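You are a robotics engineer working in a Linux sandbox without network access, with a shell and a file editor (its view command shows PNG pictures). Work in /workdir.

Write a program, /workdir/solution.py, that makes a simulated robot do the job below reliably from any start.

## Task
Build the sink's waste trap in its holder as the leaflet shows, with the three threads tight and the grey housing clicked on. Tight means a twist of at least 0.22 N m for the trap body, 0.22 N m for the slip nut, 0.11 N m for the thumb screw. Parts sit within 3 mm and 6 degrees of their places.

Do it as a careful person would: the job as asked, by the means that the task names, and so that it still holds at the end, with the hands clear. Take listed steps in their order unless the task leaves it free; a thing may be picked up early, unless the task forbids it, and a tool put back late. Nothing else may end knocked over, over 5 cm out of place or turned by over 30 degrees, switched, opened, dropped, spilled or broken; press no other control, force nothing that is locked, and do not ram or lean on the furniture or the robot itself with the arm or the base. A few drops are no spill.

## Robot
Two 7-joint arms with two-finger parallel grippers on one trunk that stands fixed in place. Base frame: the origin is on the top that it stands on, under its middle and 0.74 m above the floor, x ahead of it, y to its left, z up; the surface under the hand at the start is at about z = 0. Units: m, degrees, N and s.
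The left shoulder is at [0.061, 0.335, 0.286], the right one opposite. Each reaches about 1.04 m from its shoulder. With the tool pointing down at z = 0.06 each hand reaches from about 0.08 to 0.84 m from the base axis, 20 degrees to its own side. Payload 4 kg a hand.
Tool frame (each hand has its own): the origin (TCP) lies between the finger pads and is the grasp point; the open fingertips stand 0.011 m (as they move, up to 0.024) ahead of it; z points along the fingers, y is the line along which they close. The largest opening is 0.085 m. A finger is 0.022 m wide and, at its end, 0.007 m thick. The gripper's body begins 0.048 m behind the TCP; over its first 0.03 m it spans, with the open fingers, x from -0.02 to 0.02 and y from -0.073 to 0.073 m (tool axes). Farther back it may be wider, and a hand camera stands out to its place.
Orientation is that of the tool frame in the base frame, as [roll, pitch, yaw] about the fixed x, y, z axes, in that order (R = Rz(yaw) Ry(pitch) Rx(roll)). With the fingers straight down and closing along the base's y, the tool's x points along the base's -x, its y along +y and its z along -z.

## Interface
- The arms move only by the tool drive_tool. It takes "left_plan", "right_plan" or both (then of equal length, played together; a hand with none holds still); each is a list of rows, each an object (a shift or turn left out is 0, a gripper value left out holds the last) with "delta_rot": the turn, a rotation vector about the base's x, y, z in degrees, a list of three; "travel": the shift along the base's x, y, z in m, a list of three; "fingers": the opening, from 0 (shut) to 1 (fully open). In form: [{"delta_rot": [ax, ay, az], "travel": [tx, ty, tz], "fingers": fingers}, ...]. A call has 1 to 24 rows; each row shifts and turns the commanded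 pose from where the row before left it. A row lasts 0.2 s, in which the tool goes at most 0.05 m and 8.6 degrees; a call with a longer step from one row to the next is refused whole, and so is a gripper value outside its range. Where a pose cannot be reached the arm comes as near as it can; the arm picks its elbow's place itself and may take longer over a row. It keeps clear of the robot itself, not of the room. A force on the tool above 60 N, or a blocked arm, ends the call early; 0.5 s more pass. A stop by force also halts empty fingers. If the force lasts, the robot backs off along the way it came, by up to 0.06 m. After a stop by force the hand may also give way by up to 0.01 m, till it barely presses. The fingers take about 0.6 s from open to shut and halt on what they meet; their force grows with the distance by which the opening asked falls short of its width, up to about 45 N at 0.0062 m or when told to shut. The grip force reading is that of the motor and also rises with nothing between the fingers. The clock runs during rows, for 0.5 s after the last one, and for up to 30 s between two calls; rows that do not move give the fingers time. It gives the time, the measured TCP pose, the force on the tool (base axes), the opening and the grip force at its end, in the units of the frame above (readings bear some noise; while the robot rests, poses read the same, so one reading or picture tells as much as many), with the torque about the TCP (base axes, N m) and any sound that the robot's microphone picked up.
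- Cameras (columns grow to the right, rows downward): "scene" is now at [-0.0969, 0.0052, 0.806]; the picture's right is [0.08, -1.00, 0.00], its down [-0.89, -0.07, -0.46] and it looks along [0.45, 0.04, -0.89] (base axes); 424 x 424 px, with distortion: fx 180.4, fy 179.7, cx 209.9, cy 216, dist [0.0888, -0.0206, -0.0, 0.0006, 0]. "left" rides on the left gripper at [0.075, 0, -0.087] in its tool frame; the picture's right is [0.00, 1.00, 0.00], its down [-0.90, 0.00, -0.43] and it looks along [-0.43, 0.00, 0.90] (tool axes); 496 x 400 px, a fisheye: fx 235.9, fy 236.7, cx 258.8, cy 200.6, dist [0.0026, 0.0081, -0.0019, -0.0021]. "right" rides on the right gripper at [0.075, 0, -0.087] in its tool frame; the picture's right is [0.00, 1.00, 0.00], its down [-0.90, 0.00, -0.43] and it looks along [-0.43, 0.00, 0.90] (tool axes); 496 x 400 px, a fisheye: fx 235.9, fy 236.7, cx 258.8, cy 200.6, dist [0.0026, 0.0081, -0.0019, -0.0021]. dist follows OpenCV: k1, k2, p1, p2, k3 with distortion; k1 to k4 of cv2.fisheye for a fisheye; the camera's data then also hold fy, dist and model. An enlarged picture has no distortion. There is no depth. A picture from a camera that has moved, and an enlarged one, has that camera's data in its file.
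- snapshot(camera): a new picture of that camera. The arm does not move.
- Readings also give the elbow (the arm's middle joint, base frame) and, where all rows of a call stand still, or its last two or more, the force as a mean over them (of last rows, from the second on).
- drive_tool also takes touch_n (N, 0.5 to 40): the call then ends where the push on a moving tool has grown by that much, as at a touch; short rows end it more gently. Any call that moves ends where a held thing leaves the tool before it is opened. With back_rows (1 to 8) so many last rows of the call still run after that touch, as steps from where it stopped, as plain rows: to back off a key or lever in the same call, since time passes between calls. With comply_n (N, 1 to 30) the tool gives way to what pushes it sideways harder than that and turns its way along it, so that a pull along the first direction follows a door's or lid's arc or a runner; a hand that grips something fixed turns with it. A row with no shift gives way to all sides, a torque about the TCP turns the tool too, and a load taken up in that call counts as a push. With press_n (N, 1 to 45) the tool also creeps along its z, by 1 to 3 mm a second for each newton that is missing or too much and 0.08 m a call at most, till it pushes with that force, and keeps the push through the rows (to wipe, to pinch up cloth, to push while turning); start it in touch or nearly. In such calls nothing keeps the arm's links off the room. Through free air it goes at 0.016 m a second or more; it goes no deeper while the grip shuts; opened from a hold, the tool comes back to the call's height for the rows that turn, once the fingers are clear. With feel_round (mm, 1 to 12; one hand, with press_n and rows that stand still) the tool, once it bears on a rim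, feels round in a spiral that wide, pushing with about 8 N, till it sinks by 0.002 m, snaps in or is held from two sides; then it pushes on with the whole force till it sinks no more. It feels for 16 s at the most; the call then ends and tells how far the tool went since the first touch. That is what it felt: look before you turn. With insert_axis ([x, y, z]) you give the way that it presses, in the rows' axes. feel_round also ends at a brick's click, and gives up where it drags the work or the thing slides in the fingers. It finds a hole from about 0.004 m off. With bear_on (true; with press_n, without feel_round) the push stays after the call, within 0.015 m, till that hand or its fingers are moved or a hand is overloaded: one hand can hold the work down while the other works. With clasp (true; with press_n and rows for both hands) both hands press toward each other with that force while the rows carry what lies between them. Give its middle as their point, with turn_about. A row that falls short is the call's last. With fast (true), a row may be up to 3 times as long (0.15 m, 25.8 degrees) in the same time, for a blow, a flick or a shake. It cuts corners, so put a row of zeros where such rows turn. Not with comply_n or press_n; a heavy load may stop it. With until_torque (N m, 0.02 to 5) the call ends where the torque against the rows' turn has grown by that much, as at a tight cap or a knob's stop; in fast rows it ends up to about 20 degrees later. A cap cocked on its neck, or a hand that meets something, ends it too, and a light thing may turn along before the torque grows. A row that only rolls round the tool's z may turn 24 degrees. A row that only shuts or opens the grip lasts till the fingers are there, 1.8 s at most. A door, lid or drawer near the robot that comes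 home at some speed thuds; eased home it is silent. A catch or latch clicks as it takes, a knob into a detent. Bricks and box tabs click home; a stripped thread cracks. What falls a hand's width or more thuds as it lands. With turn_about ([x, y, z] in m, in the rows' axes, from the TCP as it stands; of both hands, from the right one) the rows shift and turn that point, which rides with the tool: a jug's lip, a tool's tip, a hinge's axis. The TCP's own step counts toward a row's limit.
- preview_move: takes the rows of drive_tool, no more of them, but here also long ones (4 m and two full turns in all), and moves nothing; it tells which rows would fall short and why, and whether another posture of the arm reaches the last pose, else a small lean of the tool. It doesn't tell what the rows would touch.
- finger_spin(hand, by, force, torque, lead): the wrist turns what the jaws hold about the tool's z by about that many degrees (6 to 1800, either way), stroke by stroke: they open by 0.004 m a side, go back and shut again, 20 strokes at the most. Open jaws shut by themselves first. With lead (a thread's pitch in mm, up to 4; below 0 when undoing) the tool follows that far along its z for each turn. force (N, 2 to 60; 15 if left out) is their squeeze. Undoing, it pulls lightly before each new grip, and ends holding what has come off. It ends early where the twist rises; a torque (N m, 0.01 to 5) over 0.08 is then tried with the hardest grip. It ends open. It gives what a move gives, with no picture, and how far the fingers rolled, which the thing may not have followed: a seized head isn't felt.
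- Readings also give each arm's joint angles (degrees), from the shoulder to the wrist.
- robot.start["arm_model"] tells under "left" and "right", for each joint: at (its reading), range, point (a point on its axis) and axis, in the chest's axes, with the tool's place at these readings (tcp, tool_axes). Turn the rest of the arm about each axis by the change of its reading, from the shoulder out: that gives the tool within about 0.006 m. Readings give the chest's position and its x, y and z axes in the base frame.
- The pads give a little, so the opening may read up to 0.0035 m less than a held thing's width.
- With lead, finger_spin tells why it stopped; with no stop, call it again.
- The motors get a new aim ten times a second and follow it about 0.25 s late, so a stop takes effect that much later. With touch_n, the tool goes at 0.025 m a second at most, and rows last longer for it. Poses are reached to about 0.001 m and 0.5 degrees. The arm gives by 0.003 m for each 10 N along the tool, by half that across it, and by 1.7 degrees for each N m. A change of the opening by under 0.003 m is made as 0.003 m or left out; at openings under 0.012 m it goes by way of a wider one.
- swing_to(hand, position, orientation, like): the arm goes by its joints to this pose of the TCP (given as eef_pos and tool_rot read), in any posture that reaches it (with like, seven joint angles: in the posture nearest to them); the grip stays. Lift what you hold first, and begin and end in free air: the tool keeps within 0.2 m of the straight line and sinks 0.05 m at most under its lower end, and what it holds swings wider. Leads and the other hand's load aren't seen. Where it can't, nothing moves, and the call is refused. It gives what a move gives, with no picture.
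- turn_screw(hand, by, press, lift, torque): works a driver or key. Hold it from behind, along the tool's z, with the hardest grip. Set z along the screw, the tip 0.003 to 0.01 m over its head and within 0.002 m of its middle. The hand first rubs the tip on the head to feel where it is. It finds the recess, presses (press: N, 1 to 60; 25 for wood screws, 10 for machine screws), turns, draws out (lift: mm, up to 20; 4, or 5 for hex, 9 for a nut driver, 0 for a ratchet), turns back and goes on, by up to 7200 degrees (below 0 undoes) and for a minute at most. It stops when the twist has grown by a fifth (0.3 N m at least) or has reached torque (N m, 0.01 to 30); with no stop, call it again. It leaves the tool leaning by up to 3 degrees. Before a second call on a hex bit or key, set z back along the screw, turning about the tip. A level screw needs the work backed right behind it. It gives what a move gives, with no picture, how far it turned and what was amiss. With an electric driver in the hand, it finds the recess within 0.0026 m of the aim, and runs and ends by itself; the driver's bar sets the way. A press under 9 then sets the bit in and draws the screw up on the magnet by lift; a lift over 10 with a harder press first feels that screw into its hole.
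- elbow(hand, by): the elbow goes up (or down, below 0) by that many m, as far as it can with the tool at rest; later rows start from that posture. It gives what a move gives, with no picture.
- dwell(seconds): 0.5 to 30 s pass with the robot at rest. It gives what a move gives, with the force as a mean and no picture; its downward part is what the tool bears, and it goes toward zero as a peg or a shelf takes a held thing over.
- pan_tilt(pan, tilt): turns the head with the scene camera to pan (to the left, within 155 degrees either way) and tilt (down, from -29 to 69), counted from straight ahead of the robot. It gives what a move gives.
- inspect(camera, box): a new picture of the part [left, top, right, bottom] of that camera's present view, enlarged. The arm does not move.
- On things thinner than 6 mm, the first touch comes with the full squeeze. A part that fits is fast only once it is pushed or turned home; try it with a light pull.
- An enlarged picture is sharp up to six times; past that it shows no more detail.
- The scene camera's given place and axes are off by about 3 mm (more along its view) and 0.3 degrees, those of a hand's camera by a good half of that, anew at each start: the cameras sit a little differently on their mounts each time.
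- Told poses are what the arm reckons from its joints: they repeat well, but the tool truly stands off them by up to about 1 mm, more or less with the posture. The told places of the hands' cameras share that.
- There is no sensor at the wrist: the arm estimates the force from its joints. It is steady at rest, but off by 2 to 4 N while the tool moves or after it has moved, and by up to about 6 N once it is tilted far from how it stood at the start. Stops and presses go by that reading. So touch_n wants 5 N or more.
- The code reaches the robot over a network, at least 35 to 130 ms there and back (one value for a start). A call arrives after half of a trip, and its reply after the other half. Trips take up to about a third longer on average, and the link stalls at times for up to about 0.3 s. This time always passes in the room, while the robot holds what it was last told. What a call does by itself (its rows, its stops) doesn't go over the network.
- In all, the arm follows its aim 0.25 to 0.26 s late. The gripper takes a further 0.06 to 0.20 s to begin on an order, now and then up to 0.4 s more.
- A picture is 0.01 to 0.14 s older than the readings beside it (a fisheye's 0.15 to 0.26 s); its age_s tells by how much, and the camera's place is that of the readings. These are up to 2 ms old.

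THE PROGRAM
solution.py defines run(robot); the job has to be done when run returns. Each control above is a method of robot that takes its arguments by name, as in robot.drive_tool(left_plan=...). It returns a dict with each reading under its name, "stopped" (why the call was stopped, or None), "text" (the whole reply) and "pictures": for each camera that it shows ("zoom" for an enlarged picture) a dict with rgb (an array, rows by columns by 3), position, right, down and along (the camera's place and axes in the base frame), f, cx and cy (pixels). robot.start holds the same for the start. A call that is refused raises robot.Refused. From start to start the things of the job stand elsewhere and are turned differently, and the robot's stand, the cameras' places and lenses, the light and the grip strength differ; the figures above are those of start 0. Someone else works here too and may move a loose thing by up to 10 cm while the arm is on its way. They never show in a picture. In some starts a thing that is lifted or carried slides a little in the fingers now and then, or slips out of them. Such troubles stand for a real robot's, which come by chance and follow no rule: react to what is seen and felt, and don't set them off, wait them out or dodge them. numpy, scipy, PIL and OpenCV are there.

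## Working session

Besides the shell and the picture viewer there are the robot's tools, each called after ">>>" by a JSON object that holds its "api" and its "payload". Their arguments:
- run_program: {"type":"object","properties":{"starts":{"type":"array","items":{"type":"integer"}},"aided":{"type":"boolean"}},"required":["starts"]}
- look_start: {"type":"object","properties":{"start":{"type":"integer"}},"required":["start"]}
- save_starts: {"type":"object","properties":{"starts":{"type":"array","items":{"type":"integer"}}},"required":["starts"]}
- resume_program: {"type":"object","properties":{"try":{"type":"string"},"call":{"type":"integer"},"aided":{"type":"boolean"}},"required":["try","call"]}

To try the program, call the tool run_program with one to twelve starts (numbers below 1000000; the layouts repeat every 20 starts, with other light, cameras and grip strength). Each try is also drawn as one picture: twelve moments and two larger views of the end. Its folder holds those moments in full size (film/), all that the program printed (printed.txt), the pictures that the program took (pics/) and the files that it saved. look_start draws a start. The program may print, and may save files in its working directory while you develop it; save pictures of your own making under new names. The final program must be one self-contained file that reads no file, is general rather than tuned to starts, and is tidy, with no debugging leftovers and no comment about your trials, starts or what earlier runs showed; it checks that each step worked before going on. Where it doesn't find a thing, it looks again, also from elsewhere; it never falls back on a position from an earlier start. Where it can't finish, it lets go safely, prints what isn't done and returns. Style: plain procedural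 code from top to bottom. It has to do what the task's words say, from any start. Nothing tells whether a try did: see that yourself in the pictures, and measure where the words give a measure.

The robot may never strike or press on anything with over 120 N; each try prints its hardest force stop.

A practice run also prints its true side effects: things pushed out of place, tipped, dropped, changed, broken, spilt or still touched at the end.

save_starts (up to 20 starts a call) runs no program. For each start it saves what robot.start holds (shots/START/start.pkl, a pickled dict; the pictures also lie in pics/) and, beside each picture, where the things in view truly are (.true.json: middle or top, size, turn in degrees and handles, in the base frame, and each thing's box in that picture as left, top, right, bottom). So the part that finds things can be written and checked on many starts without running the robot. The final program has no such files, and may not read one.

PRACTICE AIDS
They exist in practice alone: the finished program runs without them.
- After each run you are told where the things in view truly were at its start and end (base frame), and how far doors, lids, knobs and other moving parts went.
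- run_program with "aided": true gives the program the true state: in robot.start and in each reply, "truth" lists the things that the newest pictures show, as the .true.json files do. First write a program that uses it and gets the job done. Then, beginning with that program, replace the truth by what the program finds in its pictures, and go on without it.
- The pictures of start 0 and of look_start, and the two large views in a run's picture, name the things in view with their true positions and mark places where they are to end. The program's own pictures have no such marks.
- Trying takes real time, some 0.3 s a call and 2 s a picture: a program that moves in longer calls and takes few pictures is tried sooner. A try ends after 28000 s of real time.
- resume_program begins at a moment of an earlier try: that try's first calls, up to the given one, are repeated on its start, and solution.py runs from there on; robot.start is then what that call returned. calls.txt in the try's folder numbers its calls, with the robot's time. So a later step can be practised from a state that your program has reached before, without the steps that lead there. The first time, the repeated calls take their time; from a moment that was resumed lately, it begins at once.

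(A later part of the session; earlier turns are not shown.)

```bash
cd /workdir/dev; cat p7.py
```

```text
# ---------------------------------------------------------------- building

# Heights of each part's lower end above the table, in mm: where it first meets the trap, where it
# may be let go, the highest at which it counts as put in, and its seat; then the part that guides it.
STEPS = {'cup': (23, 18, 14, 12, 'holder'), 'seal': (74, 74.5, 68, 57.3, 'cup'),
         'tube': (74, 41, 39.5, 37, 'cup'), 'body': (74, 69.5, 69.5, 61, 'cup'),
         'pipe': (143, 101, 99.5, 97, 'body'), 'washer': (193, 193.5, 185, 143, 'pipe'),
         'nut': (193, 150, 149.5, 129, 'pipe'), 'housing': (193, 179, 178.5, 175, 'pipe'),
         'gasket': (221, 221.5, 220.5, 217.4, 'housing'), 'strainer': (222, 219, 215, 213, 'housing'),
         'screw': (216, 209, 208, 200, 'strainer')}
# Pitch in mm, and the twist to tighten to in N m: about twice the least that counts as tight.
THREADS = {'body': (2, 0.45), 'nut': (2, 0.42), 'screw': (1, 0.2)}
# The height of the dip tube's lower end when it hangs in the cup the wrong way up.
LUGS_UPSIDE_DOWN = 0.055
# How a ring may hang on a rim by one side: its tilt, how far it sags in mm, and its offset in radii.
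HANGING = (16, 7.5, 0.05), (26, 6.5, 0.08), (19, 4.5, 0.16), (30, 6, 0.24)
# The turn about the holder at which the body is set on, so that its outlet ends in line with the holder.
BODY_YAW = -71.5
ATTEMPTS = 8


def step_of(name):
    *heights, guide = STEPS[name]
    return dict(zip(('meets', 'release', 'put', 'seat'), np.array(heights) * MM), guide=guide)


def on_axis(height, axes=np.eye(3)):
    return frame(job['poses']['holder'][:3, 3] + height * Z, axes)


def near_axis(place, within):
    return 'holder' in job['poses'] and norm((place - job['poses']['holder'][:3, 3])[:2]) < within


def in_trap(name):
    return name in STEPS and name in job['poses'] and near_axis(job['poses'][name][:3, 3], 0.012)


def put_in(name):
    pose = job['poses'].get(name)
    return in_trap(name) and high_side(name, pose) < step_of(name)['put'] and (name in RINGS or pose[2, 2] > 0.99)


def poses_in_trap(name):
    """The poses that a part may have on the trap; a ring may also hang by one side."""
    step = step_of(name)
    centre = job['poses'][step['guide']][:3, 3] * [1, 1, 0]
    heights = np.arange(step['seat'] - 2 * MM, step['meets'] + 6 * MM, 3 * MM)
    if name == 'body':
        return [frame(centre + z * Z, about_z(yaw)) for z in heights[::2] for yaw in range(0, 360, 15)]
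    poses = [frame(centre + z * Z) for z in heights]
    for tilt, sag, drift in HANGING if name in RINGS else ():
        for out, along, _ in (about_z(yaw).T for yaw in range(0, 360, 30)):
            place = centre + (step['meets'] - sag * MM) * Z + drift * radius_of(name) * out
            poses.append(frame(place, turn(along, tilt)))
    return poses


def trap_as_seen(views, guide):
    """The parts that are built in, moved to where these views show one of them."""
    pose, built = job['poses'][guide], [(n, job['poses'][n]) for n in job['built']]
    quality, seen = refine(views, guide, pose, slides(X, Y), [(n, p) for n, p in built if n != guide], 1.5)
    shift = (seen - pose)[:3, 3] * (quality > 0.35 and near_axis(seen[:3, 3], 4 * MM))
    return [(n, shifted(p, shift)) for n, p in built]


def look_in_trap(hand, name):
    """Measures a part on the trap, at whatever height it sits; if it is not there, its place is forgotten."""
    def possible(pose):
        offset, tilt = pose[:3, 3] - seat[:3, 3], norm(pose[:2, 2])
        centred = norm(offset[:2]) < 3.5 * MM + 0.5 * radius_of(name) * tilt
        return centred and offset[2] > -3 * MM and not (tilt > 0.03 and buried(name, pose, others))

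    step, starts = step_of(name), poses_in_trap(name)
    white_on_white = job['poses'].pop(name, None) is not None and name in ('body', 'nut')
    seat = frame([*job['poses'][step['guide']][:2, 3], step['seat']])
    job['last_seen'][name] = seat[:3, 3]
    shown = [(name, start) for start in starts[::3] + starts[-1:]]
    views, others = [close_up(hand, *shown, margin=5 * MM)], [(n, job['poses'][n]) for n in job['built']]
    if name in RINGS:
        # From one side alone, a ring that hangs aslant looks much like one that lies deeper.
        views += close_up_from_aside(hand, *shown, margin=5 * MM)
        others = trap_as_seen(views, step['guide'])
    starts = [start for start in starts if has_colour(views[0], name, start, others)] or [seat]
    shifts = np.vstack([lattice(X, Y, 2.3 * MM, 0.75 * MM) + z * MM * Z for z in (-1, 0, 1)])
    level = [start for start in starts if start[2, 2] > 0.999] or [seat]
    freedoms = slides(X, Y, Z) + tilts(Z) * (name == 'body')
    fits = [best_fit(views, name, level, shifts, lambda *_: freedoms, others, possible)]
    if name in RINGS:
        fits.append(best_fit(views, name, starts, shifts, all_freedoms, others, possible))
    quality, pose = max(fits, key=first)
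    if not good_fit(name, quality + 0.22 * white_on_white):
        raise Setback(f'the {name} is not to be seen on the trap')
    job['poses'][name] = pose
    return pose


def stand_over_trap(name, yaws=range(0, 360, 45)):
    """Takes an empty hand to where it can see this part on the trap."""
    top = step_of(name)['meets'] + height_of(name)
    tools = [on_axis(top + lift, downward(yaw)) for lift in (0.06, 0.1) for yaw in yaws]
    hand = visit(sorted(HANDS, key=lambda h: norm((tool_of(h) - tools[0])[:3, 3])), tools)
    if not hand:
        raise Setback('no hand can get over the trap')
    return hand


def plan_set_in(grip):
    """Where a part that is held this way is brought over the trap, as (room, its pose there, joints)."""
    name, step = grip['name'], step_of(grip['name'])
    if name == 'body':
        yaws = [heading(job['poses']['holder'][:3, 0]) + BODY_YAW]
    else:
        yaws = heading((tool_of(grip['hand']) @ grip['held'])[:3, 0]) + wrap(np.arange(0, 360, 30))
    low = step['meets' if name in RINGS else 'put']
    rise = max(job['poses'][n][2, 3] + height_of(n) for n in ['holder', *job['built']]) + 0.025 - low
    room, target, joints = put_down_option(grip, [on_axis(low, about_z(yaw)) for yaw in yaws],
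                                           obstacles('holder', *job['built']), rise, 0.012)
    return room, shifted(target, rise * Z) if room > 0 else None, joints


def suits_trap(grip, room):
    """Whether a grip is from above and, for the body, leaves this room with the outlet turned as it must be."""
    return lean_of(grip['held']) < 28 and (grip['name'] != 'body' or plan_set_in(grip)[0] > room)


def line_up(grip):
    """Brings a held part to just above the trap, by a picture that shows both."""
    hand, name = grip['hand'], grip['name']
    meets, guide = step_of(name)['meets'], step_of(name)['guide']
    room, target, joints = plan_set_in(grip)
    if room < 1.5 * MM:
        raise Setback('there is no room for the hand at the trap')
    travel(hand, joints, target @ inverse(grip['held']))
    pose = fit_held(close_up(hand, (name, tool_of(hand) @ grip['held']), margin=0.014), grip)
    place = job['poses'][guide][:2, 3]
    for gap in (0.012, 0.012, 0.012):
        tool = stood_upright(pose, [*place, meets + gap]) @ inverse(grip['held'])
        if creep(hand, shifted(tool, (tool_of(hand)[2, 3] - tool[2, 3]) * Z)) or creep(hand, tool):
            raise Setback(f'the {name} touched something on its way in')
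        drive(hand, [{}] * 3)
        view = close_up(hand, (name, tool_of(hand) @ grip['held']), (guide, job['poses'][guide]), margin=3 * MM)
        before = grip['held']
        pose = fit_held(view, grip)
        others = [(name, pose), *[(n, job['poses'][n]) for n in job['built'] if n != guide]]
        quality, seen = refine([view], guide, job['poses'][guide], slides(X, Y), others, 1.5)
        if quality > 0.35 and near_axis(seen[:3, 3], 4 * MM):
            place = seen[:2, 3]
        if norm((before - grip['held'])[:3] * [0.03, 0.03, 0.03, 1]) < 2 * MM:
            break
    settle(hand, stood_upright(pose, [*place, meets + 4 * MM]) @ inverse(grip['held']), step=0.004)


def height_held(grip):
    return (tool_of(grip['hand']) @ grip['held'])[2, 3]


def lower(grip, height):
    """Lowers a held part straight down until it touches or is at this height."""
    hand = grip['hand']
    creep(hand, shifted(tool_of(hand), (height - height_held(grip)) * Z), touch=6, step=2 * MM)
    return height_held(grip)


def find_hexagon(grip):
    """Turns the cup on the holder's rim under a light push until its foot drops in."""
    hand = grip['hand']
    way = -np.sign(joints_of(hand)[6]) * -SIDE[hand] or 1
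    for _ in range(10):
        if height_held(grip) < step_of('cup')['meets'] - 2.2 * MM:
            return
        foot = (tool_of(hand) @ grip['held'])[:3, 3] - tool_of(hand)[:3, 3]
        drive(hand, [{'delta_rot': [0, 0, 1.4 * way]}] * 5, press_n=7, insert_axis=[0, 0, -1], turn_about=foot.tolist())


def set_in(grip):
    """Puts a held part on the trap, as far as it goes by itself, and lets go of it."""
    hand, name, step = grip['hand'], grip['name'], step_of(grip['name'])
    line_up(grip)
    if name in RINGS:
        tips = fingertip_height(tool_of(hand), grip['width'])
        fall = min(tips - step['release'], height_held(grip) - step['meets'] + 2 * MM)
        creep(hand, shifted(tool_of(hand), -fall * Z), touch=6, step=MM)
    elif lower(grip, step['seat'] - 2 * MM) > step['release']:
        if name == 'tube' and abs(height_held(grip) - LUGS_UPSIDE_DOWN) < 3 * MM:
            grip['held'] = grip['held'] @ frame(height_of(name) * Z, about_y(180))
            raise Setback('the tube is upside down')
        if name == 'cup':
            find_hexagon(grip)
        else:
            feel_for_hole(hand)
        if lower(grip, step['seat'] - 2 * MM) > step['release']:
            raise Setback(f'the {name} does not go in')
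    let_go(hand, 0.05)
    look_in_trap(hand, name)


def caught_on_rim(name):
    return name in RINGS and in_trap(name) and not put_in(name) and near_axis(job['poses'][name][:3, 3], 4 * MM)


def press_down(name):
    """Pushes the side by which a ring has caught down past the rim, with the shut fingers."""
    def fingers_at(radius, height):
        tips = centre + (bore + radius) * out + (step['meets'] + height) * Z
        return frame(tips + tip_reach(0) * Z, tool_of(hand)[:3, :3])

    step, bore = step_of(name), SOLIDS[name][0]['corners'][:, 0].min()
    centre = job['poses'][step['guide']][:3, 3] * [1, 1, 0]
    out = unit(job['poses'][name][:3, 2] * [-1, -1, 0])
    hand = stand_over_trap(name, heading(out) + np.array([90, -90, 70, -70, 110, -110]))
    set_fingers(hand, 0)
    settle(hand, fingers_at(2 * MM, 0.012), 0.7 * MM, 0.012)
    if creep(hand, fingers_at(2 * MM, 0.5 * MM), touch=8, step=2 * MM):
        # The ring lies on top of the rim, so the fingertips first have to drag it to the middle.
        drive(hand, [{}] * 2 + [{'travel': (0.5 * MM * out).tolist()}] * 6, press_n=5, insert_axis=[0, 0, -1])
    else:
        creep(hand, fingers_at(8 * MM, 0.5 * MM), touch=6, step=2 * MM)
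        creep(hand, fingers_at(8 * MM, -5 * MM), touch=6, step=2 * MM)
    move(hand, shifted(tool_of(hand), 0.06 * Z), 0.012)
    set_fingers(hand, 0.07)
    look_in_trap(hand, name)


def free_caught_ring(name):
    for _ in range(2):
        if caught_on_rim(name):
            press_down(name)


def grip_in_trap(name, hands=HANDS):
    """Brings open fingers around a part on the trap, from straight above; gives the grip."""
    posts = obstacles(name, 'holder', *job['built'])
    grips = grip_options(name, job['poses'][name], (0,), posts, hands)
    if not grips:
        raise Setback(f'no hand can get at the {name} on the trap')
    near = [grip for grip in grips if norm(tool_of(grip['hand'])[:3, 3] - job['poses'][name][:3, 3]) < 0.25]
    grip = max(near or grips, key=lambda g: min(g['room'], 0.012) - 3e-5 * abs(g['joints'][6]))
    reach_in(grip['hand'], approach(grip))
    return grip


def hold_housing():
    """One hand takes the housing from the side, so that it does not turn with the screw."""
    options = []
    balls, posts = gripper_balls(0.068), obstacles(*ORDER[ORDER.index('pipe'):])
    for hand in HANDS:
        for yaw in range(0, 360, 10):
            tool = pinch(job['poses']['housing'][:3, 3] + 5 * MM * Z, 0.04, downward(yaw, 89))
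            outside = shifted(tool, -0.08 * tool[:3, 2])
            room, joints = posture(hand, [outside, tool], balls, posts)
            options.append((room - 0.005 * abs(tool[0, 2]), hand, joints, outside, tool))
    room, hand, joints, outside, tool = max(options, key=first)
    if room < 0:
        raise Setback('no hand can hold the housing')
    prepare_fingers(hand, 0.068)
    travel(hand, joints, outside)
    job['steadying'] = hand
    pose = job['poses']['housing']
    view = close_up(hand, ('housing', pose))
    quality, seen = refine([view], 'housing', pose, slides(X, Y), neighbours('housing', pose), 1.5)
    tool = shifted(tool, (seen - pose)[:3, 3] * (quality > 0.35))
    if creep(hand, tool, touch=10) > 3 * MM:
        raise Setback('something is in the way beside the housing')
    settle(hand, tool)
    set_fingers(hand, 0.03)
    if abs(width_of(hand) - 0.039) > 4 * MM:
        raise Setback('the fingers did not get hold of the housing')


def release_housing():
    hand = job['steadying']
    set_fingers(hand, 0.068)
    tool = tool_of(hand)
    inside = 0.08 + (tool[:3, 3] - job['poses']['housing'][:3, 3]) @ tool[:3, 2]
    move(hand, shifted(tool, -max(inside, 0) * tool[:3, 2]), 0.012)
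    job['steadying'] = None


def twist_at_stop(reason, asked):
    """The twist at which a spin has stopped; nought if it has stopped for another reason."""
    told = re.search(r'at about ([\d.]+) N m', reason)
    return float(told[1]) if told else asked * ('torque asked' in reason)


def tighten(name):
    """Spins a threaded part down until the twist says that it is tight, and checks its height."""
    pitch, torque = THREADS[name]
    if name == 'screw':
        hold_housing()
    grip = grip_in_trap(name, [hand for hand in HANDS if hand != job['steadying']])
    hand, centre, tight = grip['hand'], tool_of(grip['hand'])[:2, 3], 0
    set_fingers(hand, grip['width'] - 5 * MM)
    if abs(width_of(hand) - grip['width']) > 3.5 * MM:
        del job['poses'][name]
        raise Setback(f'the fingers did not get hold of the {name}')
    lowest = tool_of(hand)[2, 3] - job['poses'][name][2, 3] + step_of(name)['seat']
    for _ in range(9):
        reply = act('finger_spin', hand=hand, by=720, force=20, torque=torque, lead=pitch)
        tool = tool_of(hand)
        if reply['stopped'] and twist_at_stop(reply['stopped'], torque) < 0.75 * torque:
            raise Setback(f"the {name} could not be turned: {reply['stopped']}")
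        tight = tight + 1 if reply['stopped'] else 0
        if tight == 2:
            break
        settle(hand, frame([*centre, max(tool[2, 3], lowest)], aligning(tool[:3, 2], -Z) @ tool[:3, :3]))
    set_fingers(hand, opening_for(grip['width']))
    move(hand, backed(tool_of(hand), 0.06), 0.012, rest=3)
    height = look_in_trap(hand, name)[2, 3]
    if job['steadying']:
        park(hand)
        release_housing()
    if tight < 2 or height > step_of(name)['seat'] + 2.5 * MM:
        raise Setback(f'the {name} is not tight yet')


def click_housing():
    """Pushes the housing down on the pipe with the shut fingers on its hub, until it is heard to click."""
    hand, heard = stand_over_trap('housing'), None
    hub = apply(look_in_trap(hand, 'housing'), SOLIDS['housing'][1]['corners'][:, 1].max() * Z)
    tool = frame(hub + tip_reach(0) * Z, tool_of(hand)[:3, :3])
    set_fingers(hand, 0)
    settle(hand, shifted(tool, 0.025 * Z), MM)
    if creep(hand, shifted(tool, -3 * MM * Z), touch=6, step=2 * MM) > 7 * MM:
        raise Setback('something is in the way over the housing')
    for push in (15, 22, 30, 38):
        heard = heard or drive(hand, [{}] * 6, press_n=push, insert_axis=[0, 0, -1]).get('heard')
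    move(hand, shifted(tool, 0.07 * Z), 0.012)
    set_fingers(hand, 0.07)
    height = look_in_trap(hand, 'housing')[2, 3]
    job['pushes'] += 1
    if height > step_of('housing')['seat'] + 2 * MM or not (heard or job['pushes'] > 1):
        raise Setback('the housing has not clicked on')


def clear_site(names):
    """Moves the loose parts that the growing trap would shut in."""
    for name in names:
        if name in job['poses'] and not job['load'] and name not in job['cleared'] and shut_in(name):
            regrip(name)
        job['cleared'].add(name)


def install(name):
    if name in ('cup', 'body'):
        clear_site(['body'] if name == 'cup' else ORDER[ORDER.index('pipe'):])
    if job['setbacks'] and name not in THREADS and in_trap(name):
        job['last_seen'][name] = job['poses'].pop(name)[:3, 3]
    locate(name)
    free_caught_ring(name)
    if not put_in(name):
        set_in(fetch(name))
        free_caught_ring(name)
    if not put_in(name):
        raise Setback(f'the {name} sits too high')
    if name in THREADS:
        tighten(name)
    elif name == 'housing':
        click_housing()
    if name in RINGS:
        job['poses'][name] = frame([*job['poses'][step_of(name)['guide']][:2, 3], step_of(name)['seat']])
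    job['built'].append(name)


def persist(step, *arguments):
    """Does a step, and after each setback backs off and tries again."""
    for attempt in range(ATTEMPTS):
        job['setbacks'] = attempt
        try:
            step(*arguments)
            return True
        except Setback as trouble:
            print(f'Setback: {trouble}.')
            withdraw()
    return False


def begin(robot):
    no_posts = np.zeros((0, 5))
    job.update(robot=robot, now=robot.start, mount={camera: np.eye(4) for camera in (*HANDS, 'scene')}, lens={},
               poses={}, last_seen={}, unproven=set(), doubts=[], clutter=no_posts, bystanders=no_posts, rail=no_posts,
               load={}, steadying=None, handled=set(), cleared=set(), built=[], pushes=0,
               setbacks=0, chance=np.random.default_rng(0))
    for hand in HANDS:
        lens = job['lens'][hand] = view_of(robot.start['pictures'][hand], hand)
        lens['on_tool'] = inverse(tool_of(hand)) @ lens['told']
        tone = tones(lens['rgb']).reshape(-1, 3)
        lens['table'] = np.median(tone[(tone[:, 1] > 0.03) & (tone[:, 2] > 0.12)], 0)


def clear_the_view():
    """Draws both hands back from over the work and swings them aside."""
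    rows = [{'travel': [-0.03, 0, 0.03]}] * 3
    act('drive_tool', left_plan=rows, right_plan=rows)
    for hand in HANDS:
        swing_along(hand, PARKED)


def leave_off():
    """Puts down what is still held and takes the hands aside."""
    for hand in list(job['load']):
        put_down(hand)
    for hand in HANDS:
        park(hand)


def set_down_here():
    """Lowers what is still held until it bears on something, and lets go of it there."""
    for hand in list(job['load']):
        tool = tool_of(hand)
        creep(hand, shifted(tool, -tool[2, 3] * Z), touch=6)
        let_go(hand)


def run(robot):
    begin(robot)
    if persist(clear_the_view) and persist(get_bearings):
        for name in ORDER:
            if not persist(install, name):
                break
    if not persist(leave_off):
        persist(set_down_here)
    left = [name for name in ORDER if name not in job['built']]
    if 'body' not in left and angle_between(job['poses']['body'][:3, 0], -job['poses']['holder'][:3, 1]) > 9:
        left.append('the outlet in line with the holder')
    print('Not done: ' + ', '.join(left) + '.' if left else 'The trap is built, tight and clicked on.')
```

```bash
cd /workdir/dev; cat sb.sh lg.sh; ./sb.sh 074 | head -60; ls ../runs | tail -15
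```

```text
#!/bin/bash
grep -E '^ *[0-9]+ +[0-9.]+ (> install|  !! install|end;)' $(ls -d /workdir/runs/$1 2>/dev/null || ls -d /workdir/runs/$1*)/log.txt | sed 's/  */ /g; s/ \[[0-9., -]*\]$//; s/> install /@/; s/!! install: /!!/' | cut -c1-70 | awk '{$2=""; printf "%s;", $0} END {print ""}' | sed 's/  */ /g; s/ @/@/g'
#!/bin/bash
# lg.sh run from to [all]   -> log lines between call numbers
f=$(ls -d /workdir/runs/$1 2>/dev/null || ls -d /workdir/runs/$1*)/log.txt
awk -v a=$2 -v b=$3 '($1+0>=a && $1+0<=b) || $1 !~ /^[0-9]+$/' $f | if [ -z "$4" ]; then grep -v '^ *[0-9]* *[0-9.]* *\. \|^ *[0-9]* *[0-9.]* *fit [a-z]* .*XXX' ; else cat; fi | sed 's/  */ /g; s/colour \(\[[^]]\{0,40\}\).*/col \1/' | sed "s/ col \[.*//; s/ \[[0-9.]*, [0-9., -]*\]*$//; s/stopped in row \([0-9]*\) ([a-z ]*): /r\1 /" | cut -c1-${W:-190}
/workdir/runs/074_start325/log.txt: 146.9@cup;/workdir/runs/074_start325/log.txt: 218.0@seal;/workdir/runs/074_start325/log.txt: 268.1@tube;/workdir/runs/074_start325/log.txt: 316.1@body;/workdir/runs/074_start325/log.txt: 330.5 !!something is under the;/workdir/runs/074_start325/log.txt: 334.4@body;/workdir/runs/074_start325/log.txt: 351.9 !!the arm was stopped: s;/workdir/runs/074_start325/log.txt: 356.9@body;/workdir/runs/074_start325/log.txt: 700.9@pipe;/workdir/runs/074_start325/log.txt: 793.7@washer;/workdir/runs/074_start325/log.txt: 856.0@nut;/workdir/runs/074_start325/log.txt: 1048.7@housing;/workdir/runs/074_start325/log.txt: 1117.7@gasket;/workdir/runs/074_start325/log.txt: 1180.8@strainer;/workdir/runs/074_start325/log.txt: 1245.8@screw;/workdir/runs/074_start325/log.txt: 1652.2 end; real 1346 cpu 161;
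072_start309
073_start305
074_start305
074_start310
074_start311
074_start312
074_start313
074_start314
074_start315
074_start316
074_start317
074_start318
074_start319
074_start325
075_start312grep: /workdir/runs/074_start305: Is a directory
grep: /workdir/runs/074_start310: Is a directory
grep: /workdir/runs/074_start311: Is a directory
grep: /workdir/runs/074_start312: Is a directory
grep: /workdir/runs/074_start313: Is a directory
grep: /workdir/runs/074_start314: Is a directory
grep: /workdir/runs/074_start315: Is a directory
grep: /workdir/runs/074_start316: Is a directory
grep: /workdir/runs/074_start317: Is a directory
grep: /workdir/runs/074_start318: Is a directory
grep: /workdir/runs/074_start319: Is a directory
```

```bash
cd /workdir/dev; cat p4.py
```

```text
# ---------------------------------------------------------------- planning

PARKED = np.array([-75.0, 10, 0, 95, 0, 75, 0])
ROOMY = 0.025
APPROACH = 0.075
SCREW_IN_BLOCK = 0.006


def obstacles(*without):
    parts = [part_posts(name, pose) for name, pose in job['poses'].items() if name not in without]
    return np.vstack([fixed_posts(), job['clutter'], job['rail'], *parts])


def parked_balls(hand):
    return np.vstack([arm_balls(hand, PARKED), placed(forward(hand, PARKED)[2], gripper_balls(0.085)[:3])])


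def posture(hand, poses, balls, posts, near=None):
    """The room along these neighbouring tool poses and the joints at the first, in the best posture."""
    best = -1.0, None
    idle = body_balls(other(hand)) if job['steadying'] == other(hand) else parked_balls(other(hand))
    for swivel in (0, 25, -25, 50, -50):
        chain = [solve_arm(hand, poses[0], swivel, near)]
        for pose in poses[1:]:
            chain.append(None if chain[-1] is None else solve_arm(hand, pose, swivel, chain[-1]))
        if chain[-1] is None or np.abs(np.diff(chain, axis=0)).max(initial=0) > 50:
            continue
        room = min(ROOMY, *[arm_gap(hand, joints, balls, posts, idle) for joints in chain])
        spare = min((JOINT_LIMITS - np.abs(chain)).min(), 15)
        score = room * (1 - abs(swivel) / 150) * (0.5 + spare / 30) if room > 0 else room
        if score > best[0]:
            best = score, chain[0]
        if score > ROOMY * 0.8:
            break
    return best


def room_at(hand, joints, balls, posts, idle):
    ends = placed(forward(hand, joints)[2], balls)
    return min(arm_gap(hand, joints, balls, posts, idle), (ends[:, 2] - ends[:, 3]).min())


def way_room(start, end, room_of, grace=0.02):
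    """The least room on a swing from one posture to another; near its ends, less is needed by grace."""
    span, room = np.abs(end - start).max(), ROOMY
    for share in np.linspace(0, 1, int(span / (4 if grace else 1.5)) + 3):
        room = min(room, room_of(start + share * (end - start)) + max(0, grace - 0.002 * span * min(share, 1 - share)))
        if room < 0:
            break
    return room


def raised(hand, joints, balls, posts):
    """Postures above this one, with the tool as it is or else pointing down."""
    tool = forward(hand, joints)[2]
    level = aligning(tool[:3, 2], -Z) @ tool[:3, :3]
    out = unit((tool[:3, 3] - shoulder(hand)) * [1, 1, 0])
    for height in (0.14, 0.22, 0.32, 0.42):
        place = tool[:3, 3] + max(height - tool[2, 3], 0.03) * Z
        for pose in (frame(place, tool[:3, :3]), frame(place, level), frame(place + 0.08 * out, level)):
            room, higher = posture(hand, [pose], balls, posts, joints)
            if room > 0 and np.abs(higher - joints).max() < 70:
                yield higher
                break


def held_high(goal):
    return np.array([0.0, 5, 0, 75, 0, 85, goal[6]])


def detours(goal):
    """No posture on the way at first, then one with the hand held high, then others like it."""
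    yield []
    yield [held_high(goal)]
    for _ in range(16):
        yield [np.clip(held_high(goal) + job['chance'].uniform(-1, 1, 7) * [70, 15, 0, 25, 60, 25, 90], -160, 160)]


def winding_way(hand, start, goal, room_of):
    """A way out of tight places, found by growing random branches from both of its ends until they meet."""
    def spare(joints):
        x, _, z = forward(hand, joints)[2][:3, 3]
        wanted = least + 0.25 * MM * min(norm(joints - start), norm(joints - goal))
        return min(room_of(joints) - min(wanted, 0.02), x + 0.25, 0.55 - z)

    def clear(a, b):
        return spare(b) > 0 and way_room(a, b, spare, 0) > 0

    def nearest(branches, joints):
        return min(branches, key=lambda branch: norm(branch[-1] - joints))

    least = min(6 * MM, 0.7 * room_of(start), 0.7 * room_of(goal))
    corners, trees = np.array([start, goal, held_high(goal)]), ([[start]], [[goal]])
    low, high = np.clip([corners.min(0) - 35, corners.max(0) + 35], 3 - JOINT_LIMITS, JOINT_LIMITS - 3)
    for count in range(3000 if least > 2.5 * MM else 0):
        aim = job['chance'].uniform(low, high)
        branch = nearest(trees[count % 2], aim)
        branch = [*branch, branch[-1] + unit(aim - branch[-1]) * job['chance'].uniform(8, 60)]
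        if clear(*branch[-2:]):
            trees[count % 2].append(branch)
            met = nearest(trees[1 - count % 2], branch[-1])
            if clear(met[-1], branch[-1]):
                return shortened(met + branch[::-1] if count % 2 else branch + met[::-1], clear)
    raise Setback('there is no clear way for the arm')


def shortened(way, clear):
    """The stops after the first that cannot be left out of a way."""
    if len(way) < 2:
        return []
    stop = next((k for k in range(len(way) - 1, 1, -1) if clear(way[0], way[k])), 1)
    return [way[stop], *shortened(way[stop:], clear)]


def whim():
    """A small random bonus for a choice, which grows with each setback so that another one gets its turn."""
    return job['setbacks'] * 2 * MM * job['chance'].random()


def find_way(hand, goal, balls, posts):
    """Postures that lead to the goal with room to spare, over as low a way as will do."""
    def room_of(joints):
        return room_at(hand, joints, balls, posts, idle)

    start, idle = joints_of(hand), body_balls(other(hand))[::2]
    firsts, lasts = [[end, *raised(hand, end, balls, posts)] for end in (start, goal)]
    rooms, best = {}, (-1.0, None)
    for count, middle in enumerate(detours(goal)):
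        if count > 1 and best[0] > 0.008:
            break
        for i, k in sorted(np.ndindex(len(firsts), len(lasts)), key=lambda pair: (max(pair), sum(pair))):
            way = [start, *[firsts[i]] * (i > 0), *middle, *[lasts[k]] * (k > 0), goal]
            room = ROOMY
            for a, b in zip(way, way[1:]):
                key = a.tobytes(), b.tobytes()
                if key not in rooms:
                    rooms[key] = way_room(a, b, room_of)
                room = min(room, rooms[key])
                if room <= best[0]:
                    break
            if room >= 0.02:
                return way[1:]
            best = max(best, (room, way[1:]), key=first)
    return best[1] if best[0] > 3 * MM else winding_way(hand, start, goal, room_of)


def swing_along(hand, goal, pose=None):
    """Swings in pieces that are short enough for the tool to follow the way that was checked."""
    start = joints_of(hand)
    places = np.array([forward(hand, joints)[2][:3, 3] for joints in np.linspace(start, goal, 9)])
    bulge = np.linalg.norm(places - np.linspace(places[0], places[-1], 9), axis=1).max()
    if bulge < 0.12 and places[:, 2].min() > places[[0, -1], 2].min() - 0.025 and swing(hand, goal, pose):
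        return
    if np.abs(goal - start).max() > 12:
        swing_along(hand, (start + goal) / 2)
        swing_along(hand, goal, pose)
    elif move(hand, forward(hand, goal)[2] if pose is None else pose):
        raise Setback('the arm was stopped on its way')


def tool_balls(hand):
    """The gripper and what it holds, in the tool's frame."""
    grip = job['load'].get(hand)
    return np.vstack([gripper_balls(width_of(hand))] + ([part_balls(grip['name'], grip['held'])] if grip else []))


def travel(hand, joints, pose=None):
    if joints is not PARKED and not job['steadying']:
        park(other(hand))
    way = find_way(hand, joints, tool_balls(hand), obstacles())
    for stop in way[:-1]:
        swing_along(hand, stop)
    swing_along(hand, joints, pose)
    if joints is not PARKED:
        drive(hand, [{}] * 3)


def park(hand):
    if norm(tool_of(hand)[:3, 3] - forward(hand, PARKED)[2][:3, 3]) > 0.02:
        travel(hand, PARKED)


def attitude_of(pose):
    """Whether a part stands (0), lies (90) or is upside down (180)."""
    return 90 * round(angle_between(pose[:3, 2], Z) / 90)


def opening_for(width):
    return width + (11 * MM if width < 0.01 else 18 * MM)


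def pinch(point, width, axes, beyond=8 * MM):
    """The tool's pose with its fingertips that far beyond a point, but clear of the table."""
    tool = frame(point + (beyond - tip_reach(width)) * axes[:, 2], axes)
    lowest = apply(tool, tip_reach(width) * Z)[2] - 11 * MM * abs(axes[2, 0])
    return shifted(tool, max(0, 2 * MM - lowest) * Z)


def wall_point(name, pose, axes):
    """The underside of a ring's wall on the side of the tool's y."""
    out = unit(axes[:, 1] - (axes[:, 1] @ pose[:3, 2]) * pose[:3, 2])
    return pose[:3, 3] + SOLIDS[name][0]['corners'][:, 0].mean() * out


def high_side(name, pose):
    """The greatest height of a part's lower rim."""
    return pose[2, 3] + radius_of(name) * norm(pose[:2, 2])


def ring_grips(name, pose, pitch):
    """The pinches on a ring's wall, each as deep as what lies under it allows; on the trap, only at its high side."""
    wall, posts = np.ptp(SOLIDS[name][0]['corners'][:, 0]), obstacles(name)
    for axes in (downward(yaw, pitch) for yaw in range(0, 360, 15)):
        point = wall_point(name, pose, axes)
        under = (np.hypot(*(posts[:, :2] - point[:2]).T) < posts[:, 2] + 8 * MM) & (posts[:, 4] < point[2] + 3 * MM)
        depth = np.clip(point[2] - posts[under, 4].max(initial=0), 0, 3.5 * MM) + 0.7 * MM
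        tips = point + (8 * MM * abs(axes[2, 0]) - depth) * Z
        if not in_trap(name) or point[2] > high_side(name, pose) - 1.5 * MM:
            yield frame(tips - tip_reach(wall) * axes[:, 2], axes), wall


def edge_grips(name, pose, pitch):
    """The pinches from above on a ring that stands on its edge."""
    axis = pose[:3, 2]
    top = middle_of(name, pose) + (radius_of(name) - 2 * MM) * unit(Z - axis[2] * axis)
    for side in (90, -90):
        yield pinch(top, height_of(name), downward(heading(axis) + side, pitch), 6 * MM), height_of(name)


def boss_grips(name, pose, pitch):
    """The grips on the boss of a strainer that is upside down, with the fingertips' corners just over its flange."""
    width = 2 * SOLIDS[name][0]['corners'][2, 0]
    for axes in (downward(yaw, pitch) for yaw in range(0, 360, 15)):
        tips = apply(pose, 7.8 * MM * Z) + 11 * MM * np.sign(axes[2, 0].round(2)) * axes[:, 0]
        yield frame(tips - tip_reach(width) * axes[:, 2], axes), width


def grips_on(name, pose, pitch):
    """The grips on a part with the tool leaning by pitch, as (tool pose, width)."""
    if name in RINGS:
        yield from (edge_grips if attitude_of(pose) == 90 else ring_grips)(name, pose, pitch)
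        return
    if name == 'strainer' and attitude_of(pose) == 180:
        yield from boss_grips(name, pose, pitch)
        return
    width, deep, height, ledge = np.array(GRIPS[name]) * MM
    axis, lying = pose[:3, 2], attitude_of(pose) == 90
    for yaw in heading(axis) + np.array([0, 180]) if lying else range(0, 360, 15):
        axes = downward(yaw, pitch)
        along = axis @ axes
        if abs(along[1]) > 0.1:
            continue
        if along[2] < -0.99:
            yield pinch(apply(pose, deep * Z), width, axes, 0), width
        elif along[2] < 0.25 or not lying:
            clear = ledge + 11 * MM * abs(along[0]) + 8 * MM * max(0, -along[2])
            yield pinch(apply(pose, max(height, clear) * Z), width, axes), width
        if lying and abs(pitch) <= 25 and name == 'body':
            yield pinch(apply(pose @ OUTLET, 0.049 * Z), 0.031, downward(yaw + 90, pitch)), 0.031
            if along[2] > -0.05:
                yield pinch(apply(pose, 0.006 * Z), 0.057, axes), 0.057
        elif lying and abs(pitch) <= 25 and height_of(name) < 0.065:
            yield pinch(middle_of(name, pose), height_of(name), downward(yaw + 90, pitch)), height_of(name)


def backed(tool, by=APPROACH):
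    """The pose from which the hand comes in: back along the fingers, and mostly up."""
    return shifted(tool, by * unit(Z - tool[:3, 2]))


def well_backed(name, pose, tool):
    """Whether a ring is pinched where the rail or the table backs it, so that it cannot be squeezed out downward."""
    point = wall_point(name, pose, tool[:3, :3])
    return point[2] < 2 * MM or bool((np.linalg.norm(job['rail'][:, :2] - point[:2], axis=1) < 9 * MM).any())


def grip_options(name, pose, pitches, around_it, hands=HANDS, wanted=lambda held: True):
    """The grips that can be reached, the best first; pitches are listed from the most welcome on."""
    options = []
    for rank, pitch in enumerate(pitches):
        for tool, width in [*grips_on(name, pose, pitch), *(grips_on(name, pose, -pitch) if pitch else ())]:
            posts, bonus = around_it, -0.005 * rank
            if name in RINGS:
                posts = posts[posts[:, 4] > wall_point(name, pose, tool[:3, :3])[2] + 3 * MM]
                bonus += 0.008 * well_backed(name, pose, tool)
            balls, held = gripper_balls(opening_for(width)), inverse(tool) @ pose
            way_in = [backed(tool), backed(tool, APPROACH / 2), tool]
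            lifted = np.vstack([part_balls(name, way @ held) for way in way_in[:2]])
            gap = min(gap_to_posts(placed(tool, balls), posts), gap_to_posts(lifted, fixed_posts()))
            for hand in hands if wanted(held) and gap >= 0 else ():
                room, joints = posture(hand, way_in, balls, posts, joints_of(hand))
                stretch = norm((pose[:3, 3] - shoulder(hand))[:2])
                if room > 1.5 * MM:
                    merit = min(room, 0.018) + 0.1 * room + bonus + whim()
                    merit -= 0.01 * abs(stretch - 0.35) + 1e-5 * abs(joints[6] - 90)
                    options.append({'name': name, 'hand': hand, 'held': held, 'width': width, 'joints': joints,
                                    'room': room, 'merit': merit})
        if any(option['room'] > 0.015 for option in options):
            break
    return sorted(options, key=lambda option: -option['merit'])


def lean_of(held):
    """The angle between a held part's axis and the way back along the tool."""
    return angle_between(held[:3, 2], -Z)


def direct_grips(name, pose, posts, hands=HANDS):
    """The grips with which a part can go into the trap."""
    return [] if attitude_of(pose) else grip_options(name, pose, (0, 15), posts, hands)


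def righting_grips(name, pose, posts):
    """The grips with which a part can be stood upright, or laid on its side if it is upside down."""
    if attitude_of(pose) == 180:
        return grip_options(name, pose, (45, 55), posts)
    pitches = (45, 35, 25, 55) if attitude_of(pose) else (0, 15, 30, 45, 60)
    return grip_options(name, pose, pitches, posts, wanted=lambda held: lean_of(held) < 70)


def shifting_grips(name, pose, posts):
    """The grips with which a part can only be laid down elsewhere."""
    pitches = {0: (), 90: (0, 12, 25), 180: (0, 15)}[attitude_of(pose)]
    return grip_options(name, pose, pitches, posts)


def site_posts():
    """The room that the finished trap needs, with the circle that its outlet sweeps."""
    x, y, _ = job['poses']['holder'][:3, 3]
    return np.array([(x, y, 0.03, 0, 0.225), (x, y, 0.066, 0.082, 0.122)])


def free_spots(near, posts):
    """Places in front of the robot where a part could be put down, the best first."""
    spots = np.array([(x, y, 0.0) for x in np.arange(0.17, 0.5, 0.02) for y in np.arange(-0.35, 0.56, 0.02)])
    posts = posts[posts[:, 0] < 0.62]
    room = (np.hypot(spots[:, :1] - posts[:, 0], spots[:, 1:2] - posts[:, 1]) - posts[:, 2]).min(1)
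    merit = np.minimum(room, 0.09) - 0.05 * np.linalg.norm(spots - near, axis=1) + [3 * whim() for _ in spots]
    chosen = []
    for k in np.argsort(-merit):
        if room[k] > 0.04 and all(norm(spots[k] - spot) > 0.07 for spot in chosen):
            chosen.append(spots[k])
    return chosen[:8]


def put_down_option(grip, targets, posts, rise=0.04, enough=0.8 * ROOMY):
    """The roomiest of these poses for a part that is held this way, as (room, pose, joints above it)."""
    hand, opened = grip['hand'], gripper_balls(opening_for(grip['width']))
    balls = np.vstack([opened, part_balls(grip['name'], grip['held'])])
    best = -1.0, None, None
    for target in targets:
        tool = target @ inverse(grip['held'])
        if tool[2, 2] > -0.3 or gap_to_posts(placed(tool, balls), posts) <= best[0]:
            continue
        room, joints = posture(hand, [shifted(tool, rise * Z), tool], balls, posts, joints_of(hand))
        room = min(room, posture(hand, [tool, backed(tool)], opened, posts)[0])
        if room > best[0]:
            best = room, target, joints
        if room > enough:
            break
    return best


def on_table(name, axes, spot):
    """The pose in which a part that is turned this way touches the table at a spot."""
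    pose = frame(spot - height_of(name) / 2 * axes[:, 2], axes)
    return shifted(pose, -rim_points(name, pose)[:, 2].min() * Z)


def best_attitude(grip):
    """How far from upright a part that is held this way is best set down."""
    name, lean = grip['name'], lean_of(grip['held'])
    if name in RINGS and abs(grip['held'][1, 2]) > 0.6:
        # A ring that is held by its faces is set down aslant, so that it tips over.
        return 50
    if 115 < lean < 155:
        # The nut would topple right over if it were set down aslant.
        return 90 if name == 'nut' else 75
    return 0 if lean < 74 else 90 if lean < 155 else 180


def plan_put_down(grip, near, attitude=None):
    """Where a held part can be put: upright if the grip allows, the screw in its block, or else as it goes."""
    name, back = grip['name'], unit(-grip['held'][2, :3] * [1, 1, 0])
    attitude = attitude or best_attitude(grip)
    turned = [about_z(yaw) @ turn(np.cross(back, Z), attitude) for yaw in range(0, 360, 30)]
    if name == 'screw' and attitude == 0:
        hole = job['poses']['block'][:3, 3] + SCREW_IN_BLOCK * Z
        return put_down_option(grip, [frame(hole, a) for a in turned], obstacles(name, 'block'), 0.05)
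    posts = np.vstack([obstacles(name), site_posts()])
    targets = (on_table(name, axes, spot) for spot in free_spots(near, posts) for axes in turned)
    if attitude == 90:
        targets = (target for target in targets if easy_to_right(name, target, posts))
    return put_down_option(grip, targets, posts)


def easy_to_right(name, pose, posts):
    grips = [grip for grip in righting_grips(name, pose, posts) if grip['room'] > 0.012]
    return any(plan_put_down(grip, pose[:3, 3])[0] > 0.01 for grip in from_both_sides(grips, 1))


def from_both_sides(grips, count):
    """The best grips with the camera toward the part's top, and the best with it toward its foot."""
    sides = [[grip for grip in grips if (grip['held'][0, 2] > 0) == side][:count] for side in (True, False)]
    return sorted(sum(sides, []), key=lambda grip: -grip['merit'])


def plan_regrip(name, posts):
    """The grip by which a part is best brought nearer to standing free; None if there is none."""
    pose, best = job['poses'][name], (2 * MM, None)
    for grips in (righting_grips, shifting_grips):
        for grip in from_both_sides(grips(name, pose, posts), 4):
            if grip['room'] > best[0] + 3 * MM * bool(best[1]):
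                room = min(grip['room'], plan_put_down(grip, pose[:3, 3])[0])
                best = max(best, (room, dict(grip, room=room)), key=first)
        if best[0] > 6 * MM:
            break
    return best[1]


def ease_of(name, posts):
    """The room that the best way of taking a part has among these obstacles."""
    grips = direct_grips(name, job['poses'][name], posts)[:1] or [plan_regrip(name, posts)]
    return grips[0]['room'] if grips[0] else 0.0


def shut_in(name):
    """Whether the growing trap would hit a loose part or keep the hands from it."""
    pose, earlier = job['poses'][name], ORDER[:ORDER.index(name) + 1]
    if name in RINGS or norm((pose[:3, 3] - job['poses']['holder'][:3, 3])[:2]) > 0.22:
        return False
    if gap_to_posts(part_balls(name, pose), site_posts()) < 6 * MM:
        return True
    later = ease_of(name, np.vstack([obstacles(*earlier), site_posts()]))
    return later < 6 * MM and ease_of(name, obstacles(name)) > later + MM
```

```bash
cd /workdir/dev; for s in 305 310 311 313 314 315 316 317 318 319; do echo -n "$s: "; ./sb.sh 074_start$s; done
```

```text
305: 59@cup;96@seal;125@tube;149@body;250@pipe;302@washer;336@nut;383@housing;426@gasket;456@strainer;489@screw;499 !!no hand can get at the screw;499@screw;509 !!no hand can get at the screw;509@screw;513 !!the screw is not where it was seen;515@screw;724 end; real 1444 cpu 191;
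310: 56@cup;94@seal;128@tube;154@body;233@pipe;263@washer;311@nut;360@housing;397@gasket;427@strainer;458@screw;470 !!the arm was stopped: stopped (left hand): the held thing;473@screw;587 end; real 1257 cpu 132;
311: 54@cup;113@seal;145@tube;179@body;229@pipe;259@washer;290@nut;345@housing;384@gasket;413@strainer;445@screw;590 end; real 1142 cpu 123;
313: 54@cup;87@seal;120@tube;147@body;221@pipe;250@washer;283@nut;329@housing;370@gasket;405@strainer;437@screw;524 end; real 1164 cpu 125;
314: 59@cup;97@seal;127@tube;152@body;286@pipe;317@washer;379@nut;425@housing;430 !!the housing is not where it was seen;432@housing;480@gasket;515@strainer;543@screw;690 end; real 1414 cpu 158;
315: 54@cup;82@seal;115@tube;145@body;221@pipe;246@washer;277@nut;350@housing;386@gasket;419@strainer;447@screw;549 end; real 1156 cpu 117;
316: 56@cup;89@seal;121@tube;144@body;156 !!the body could not be lifted;159@body;219 !!the arm was stopped: stopped (right hand): the held thing;222@body;307 !!the body could not be lifted;310@body;379@pipe;406@washer;458@nut;512@housing;552@gasket;580@strainer;609@screw;733 end; real 1455 cpu 219;
317: 56@cup;64 !!the cup is not where it was seen;66@cup;121@seal;148@tube;163 !!the tube could not be lifted;166@tube;263@body;336@pipe;363@washer;397@nut;411 !!the nut could not be lifted;414@nut;472@housing;512@gasket;545@strainer;581@screw;685 end; real 1360 cpu 158;
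318: 58@cup;125@seal;160@tube;187@body;259@pipe;291@washer;323@nut;373@housing;433@gasket;462@strainer;494@screw;508 !!no hand can get at the screw;508@screw;518 !!no hand can get at the screw;518@screw;526 !!the screw is not where it was seen;528@screw;710 end; real 1447 cpu 186;
319: 58@cup;98@seal;124@tube;156@body;232@pipe;249 !!the arm was stopped: stopped (right hand): the held thing;252@pipe;290@washer;321@nut;375@housing;420@gasket;456@strainer;490@screw;603 end; real 1198 cpu 123;
```

```bash
cd /workdir/dev; grep -n 'install screw' ../runs/074_start305/log.txt | head; W=200 ./lg.sh 074_start305 486 530 | head -90
```

```text
758: 489  1124.8 > install screw
778: 499  1140.7 > install screw
798: 509  1155.3 > install screw
814: 515  1172.1 > install screw
 486 1121.8 < lower 212.7 
 486 1121.8 > let_go right 
 488 1124.8 > look_in_trap right strainer
 489 1124.8 fit1 strainer q=0.81 [247.3 101.7 213.0] tilt 0.0 yaw 0 | TRUE [248.0 101.0 219.0] tilt 0 yaw -92.0 z [213.0 225.0] err [-0.7 0.7 0.0]
 489 1124.8 < look_in_trap [247.3 101.7 213.0] tilt 0.0 yaw 0 
 489 1124.8 > install screw
 489 1124.8 > regrip screw
 489 1124.8 > study screw 
 495 1134.8 fit2 screw q=0.16 [387.0 -299.4 2.1] tilt 73.6 yaw -178 | TRUE [91.0 248.0 10.0] tilt 90 yaw 132.0 z [0.0 20.0] err [276.4 -548.3 -2.1]
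 495 1134.8 > look_down 
 499 1140.7 found screw [390.3 -301.0 10.1] tilt 90.0 yaw -179
 499 1140.7 missing []
 499 1140.7 !! regrip: no hand can get at the screw 
 499 1140.7 !! install: no hand can get at the screw 
 499 1140.7 > withdraw 
 499 1140.7 > install screw
 499 1140.7 > regrip screw
 499 1140.7 > study screw 
 505 1149.8 fit2 screw q=0.25 [342.9 -271.7 21.0] tilt 86.6 yaw -90 | TRUE [91.0 248.0 10.0] tilt 90 yaw 132.0 z [0.0 20.0] err [251.9 -540.2 12.2]
 505 1149.8 > look_down 
 509 1155.3 found screw [317.6 -261.0 10.1] tilt 90.0 yaw -6
 509 1155.3 missing []
 509 1155.3 !! regrip: no hand can get at the screw 
 509 1155.3 !! install: no hand can get at the screw 
 509 1155.3 > withdraw 
 509 1155.3 > install screw
 509 1155.3 > regrip screw
 509 1155.3 > pick_up screw right lean 90 w 41.0 room 2.5
 512 1167.9 > look_at right screw
 513 1167.9 fit1 screw q=0.22 [323.1 -270.3 10.1] tilt 90.0 yaw 5 | TRUE [91.0 248.0 10.0] tilt 90 yaw 132.0 z [0.0 20.0] err [252.6 -516.4 0.1]
 513 1167.9 !! look_at: the screw is not where it was seen 
 513 1167.9 !! pick_up: the screw is not where it was seen 
 513 1167.9 !! regrip: the screw is not where it was seen 
 513 1167.9 !! install: the screw is not where it was seen 
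 513 1167.9 > withdraw 
 515 1172.1 > install screw
 515 1172.1 > look_where_left screw
 515 1172.1 > search screw
 515 1172.1 > look_down 
 519 1179.8 found screw [327.0 -309.2 10.1] tilt 90.0 yaw 3
 519 1179.8 missing []
 519 1179.8 > study screw 
 525 1187.6 fit2 screw q=0.22 [345.3 -270.6 7.1] tilt 88.5 yaw -90 | TRUE [91.0 248.0 10.0] tilt 90 yaw 132.0 z [0.0 20.0] err [254.3 -539.0 -2.4]
 525 1187.6 > study screw 
```

```bash
cd /workdir/dev; W=200 ./lg.sh 074_start318 492 535 | head -90
```

```text
 493 1181.8 > look_in_trap left strainer
 494 1181.8 fit1 strainer q=0.86 [249.5 99.6 212.3] tilt 0.0 yaw 0 | TRUE [249.0 99.0 219.0] tilt 0 yaw -166.0 z [213.0 225.0] err [0.5 0.6 -0.6]
 494 1181.8 < look_in_trap [249.5 99.6 212.3] tilt 0.0 yaw 0 
 494 1181.8 > install screw
 494 1181.8 > regrip screw
 494 1181.8 > study screw 
 504 1219.0 fit2 screw q=0.17 [392.0 -300.6 6.5] tilt 83.5 yaw -179 | TRUE [240.0 188.0 10.0] tilt 90 yaw -97.0 z [0.0 20.0] err [131.6 -488.9 -1.2]
 504 1219.0 > look_down 
 508 1225.2 found screw [435.9 -366.1 10.1] tilt 90.0 yaw 91
 508 1225.2 missing []
 508 1225.2 !! regrip: no hand can get at the screw 
 508 1225.2 !! install: no hand can get at the screw 
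 508 1225.2 > withdraw 
 508 1225.2 > install screw
 508 1225.2 > regrip screw
 508 1225.2 > study screw 
 514 1247.3 fit2 screw q=0.29 [465.9 -344.0 14.1] tilt 90.7 yaw -0 | TRUE [240.0 188.0 10.0] tilt 90 yaw -97.0 z [0.0 20.0] err [205.4 -532.0 3.8]
 514 1247.3 > look_down 
 518 1253.2 found screw [465.3 -332.3 10.1] tilt 90.0 yaw -176
 518 1253.2 missing []
 518 1253.2 !! regrip: no hand can get at the screw 
 518 1253.2 !! install: no hand can get at the screw 
 518 1253.2 > withdraw 
 518 1253.2 > install screw
 518 1253.2 > regrip screw
 518 1253.2 > pick_up screw left lean 65 w 20.2 room 4.0
 525 1277.3 > look_at left screw
 526 1277.3 fit1 screw q=0.29 [476.9 -342.4 10.1] tilt 90.0 yaw -179 | TRUE [240.0 188.0 10.0] tilt 90 yaw -97.0 z [0.0 20.0] err [216.4 -530.8 0.1]
 526 1277.3 !! look_at: the screw is not where it was seen 
 526 1277.3 !! pick_up: the screw is not where it was seen 
 526 1277.3 !! regrip: the screw is not where it was seen 
 526 1277.3 !! install: the screw is not where it was seen 
 526 1277.3 > withdraw 
 528 1281.8 > install screw
 528 1281.8 > look_where_left screw
 528 1281.8 > search screw
 528 1281.8 > look_down 
 535 1306.6 found screw [408.1 -411.3 10.1] tilt 90.0 yaw 25
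 535 1306.6 missing []
 535 1306.6 > study screw 
```

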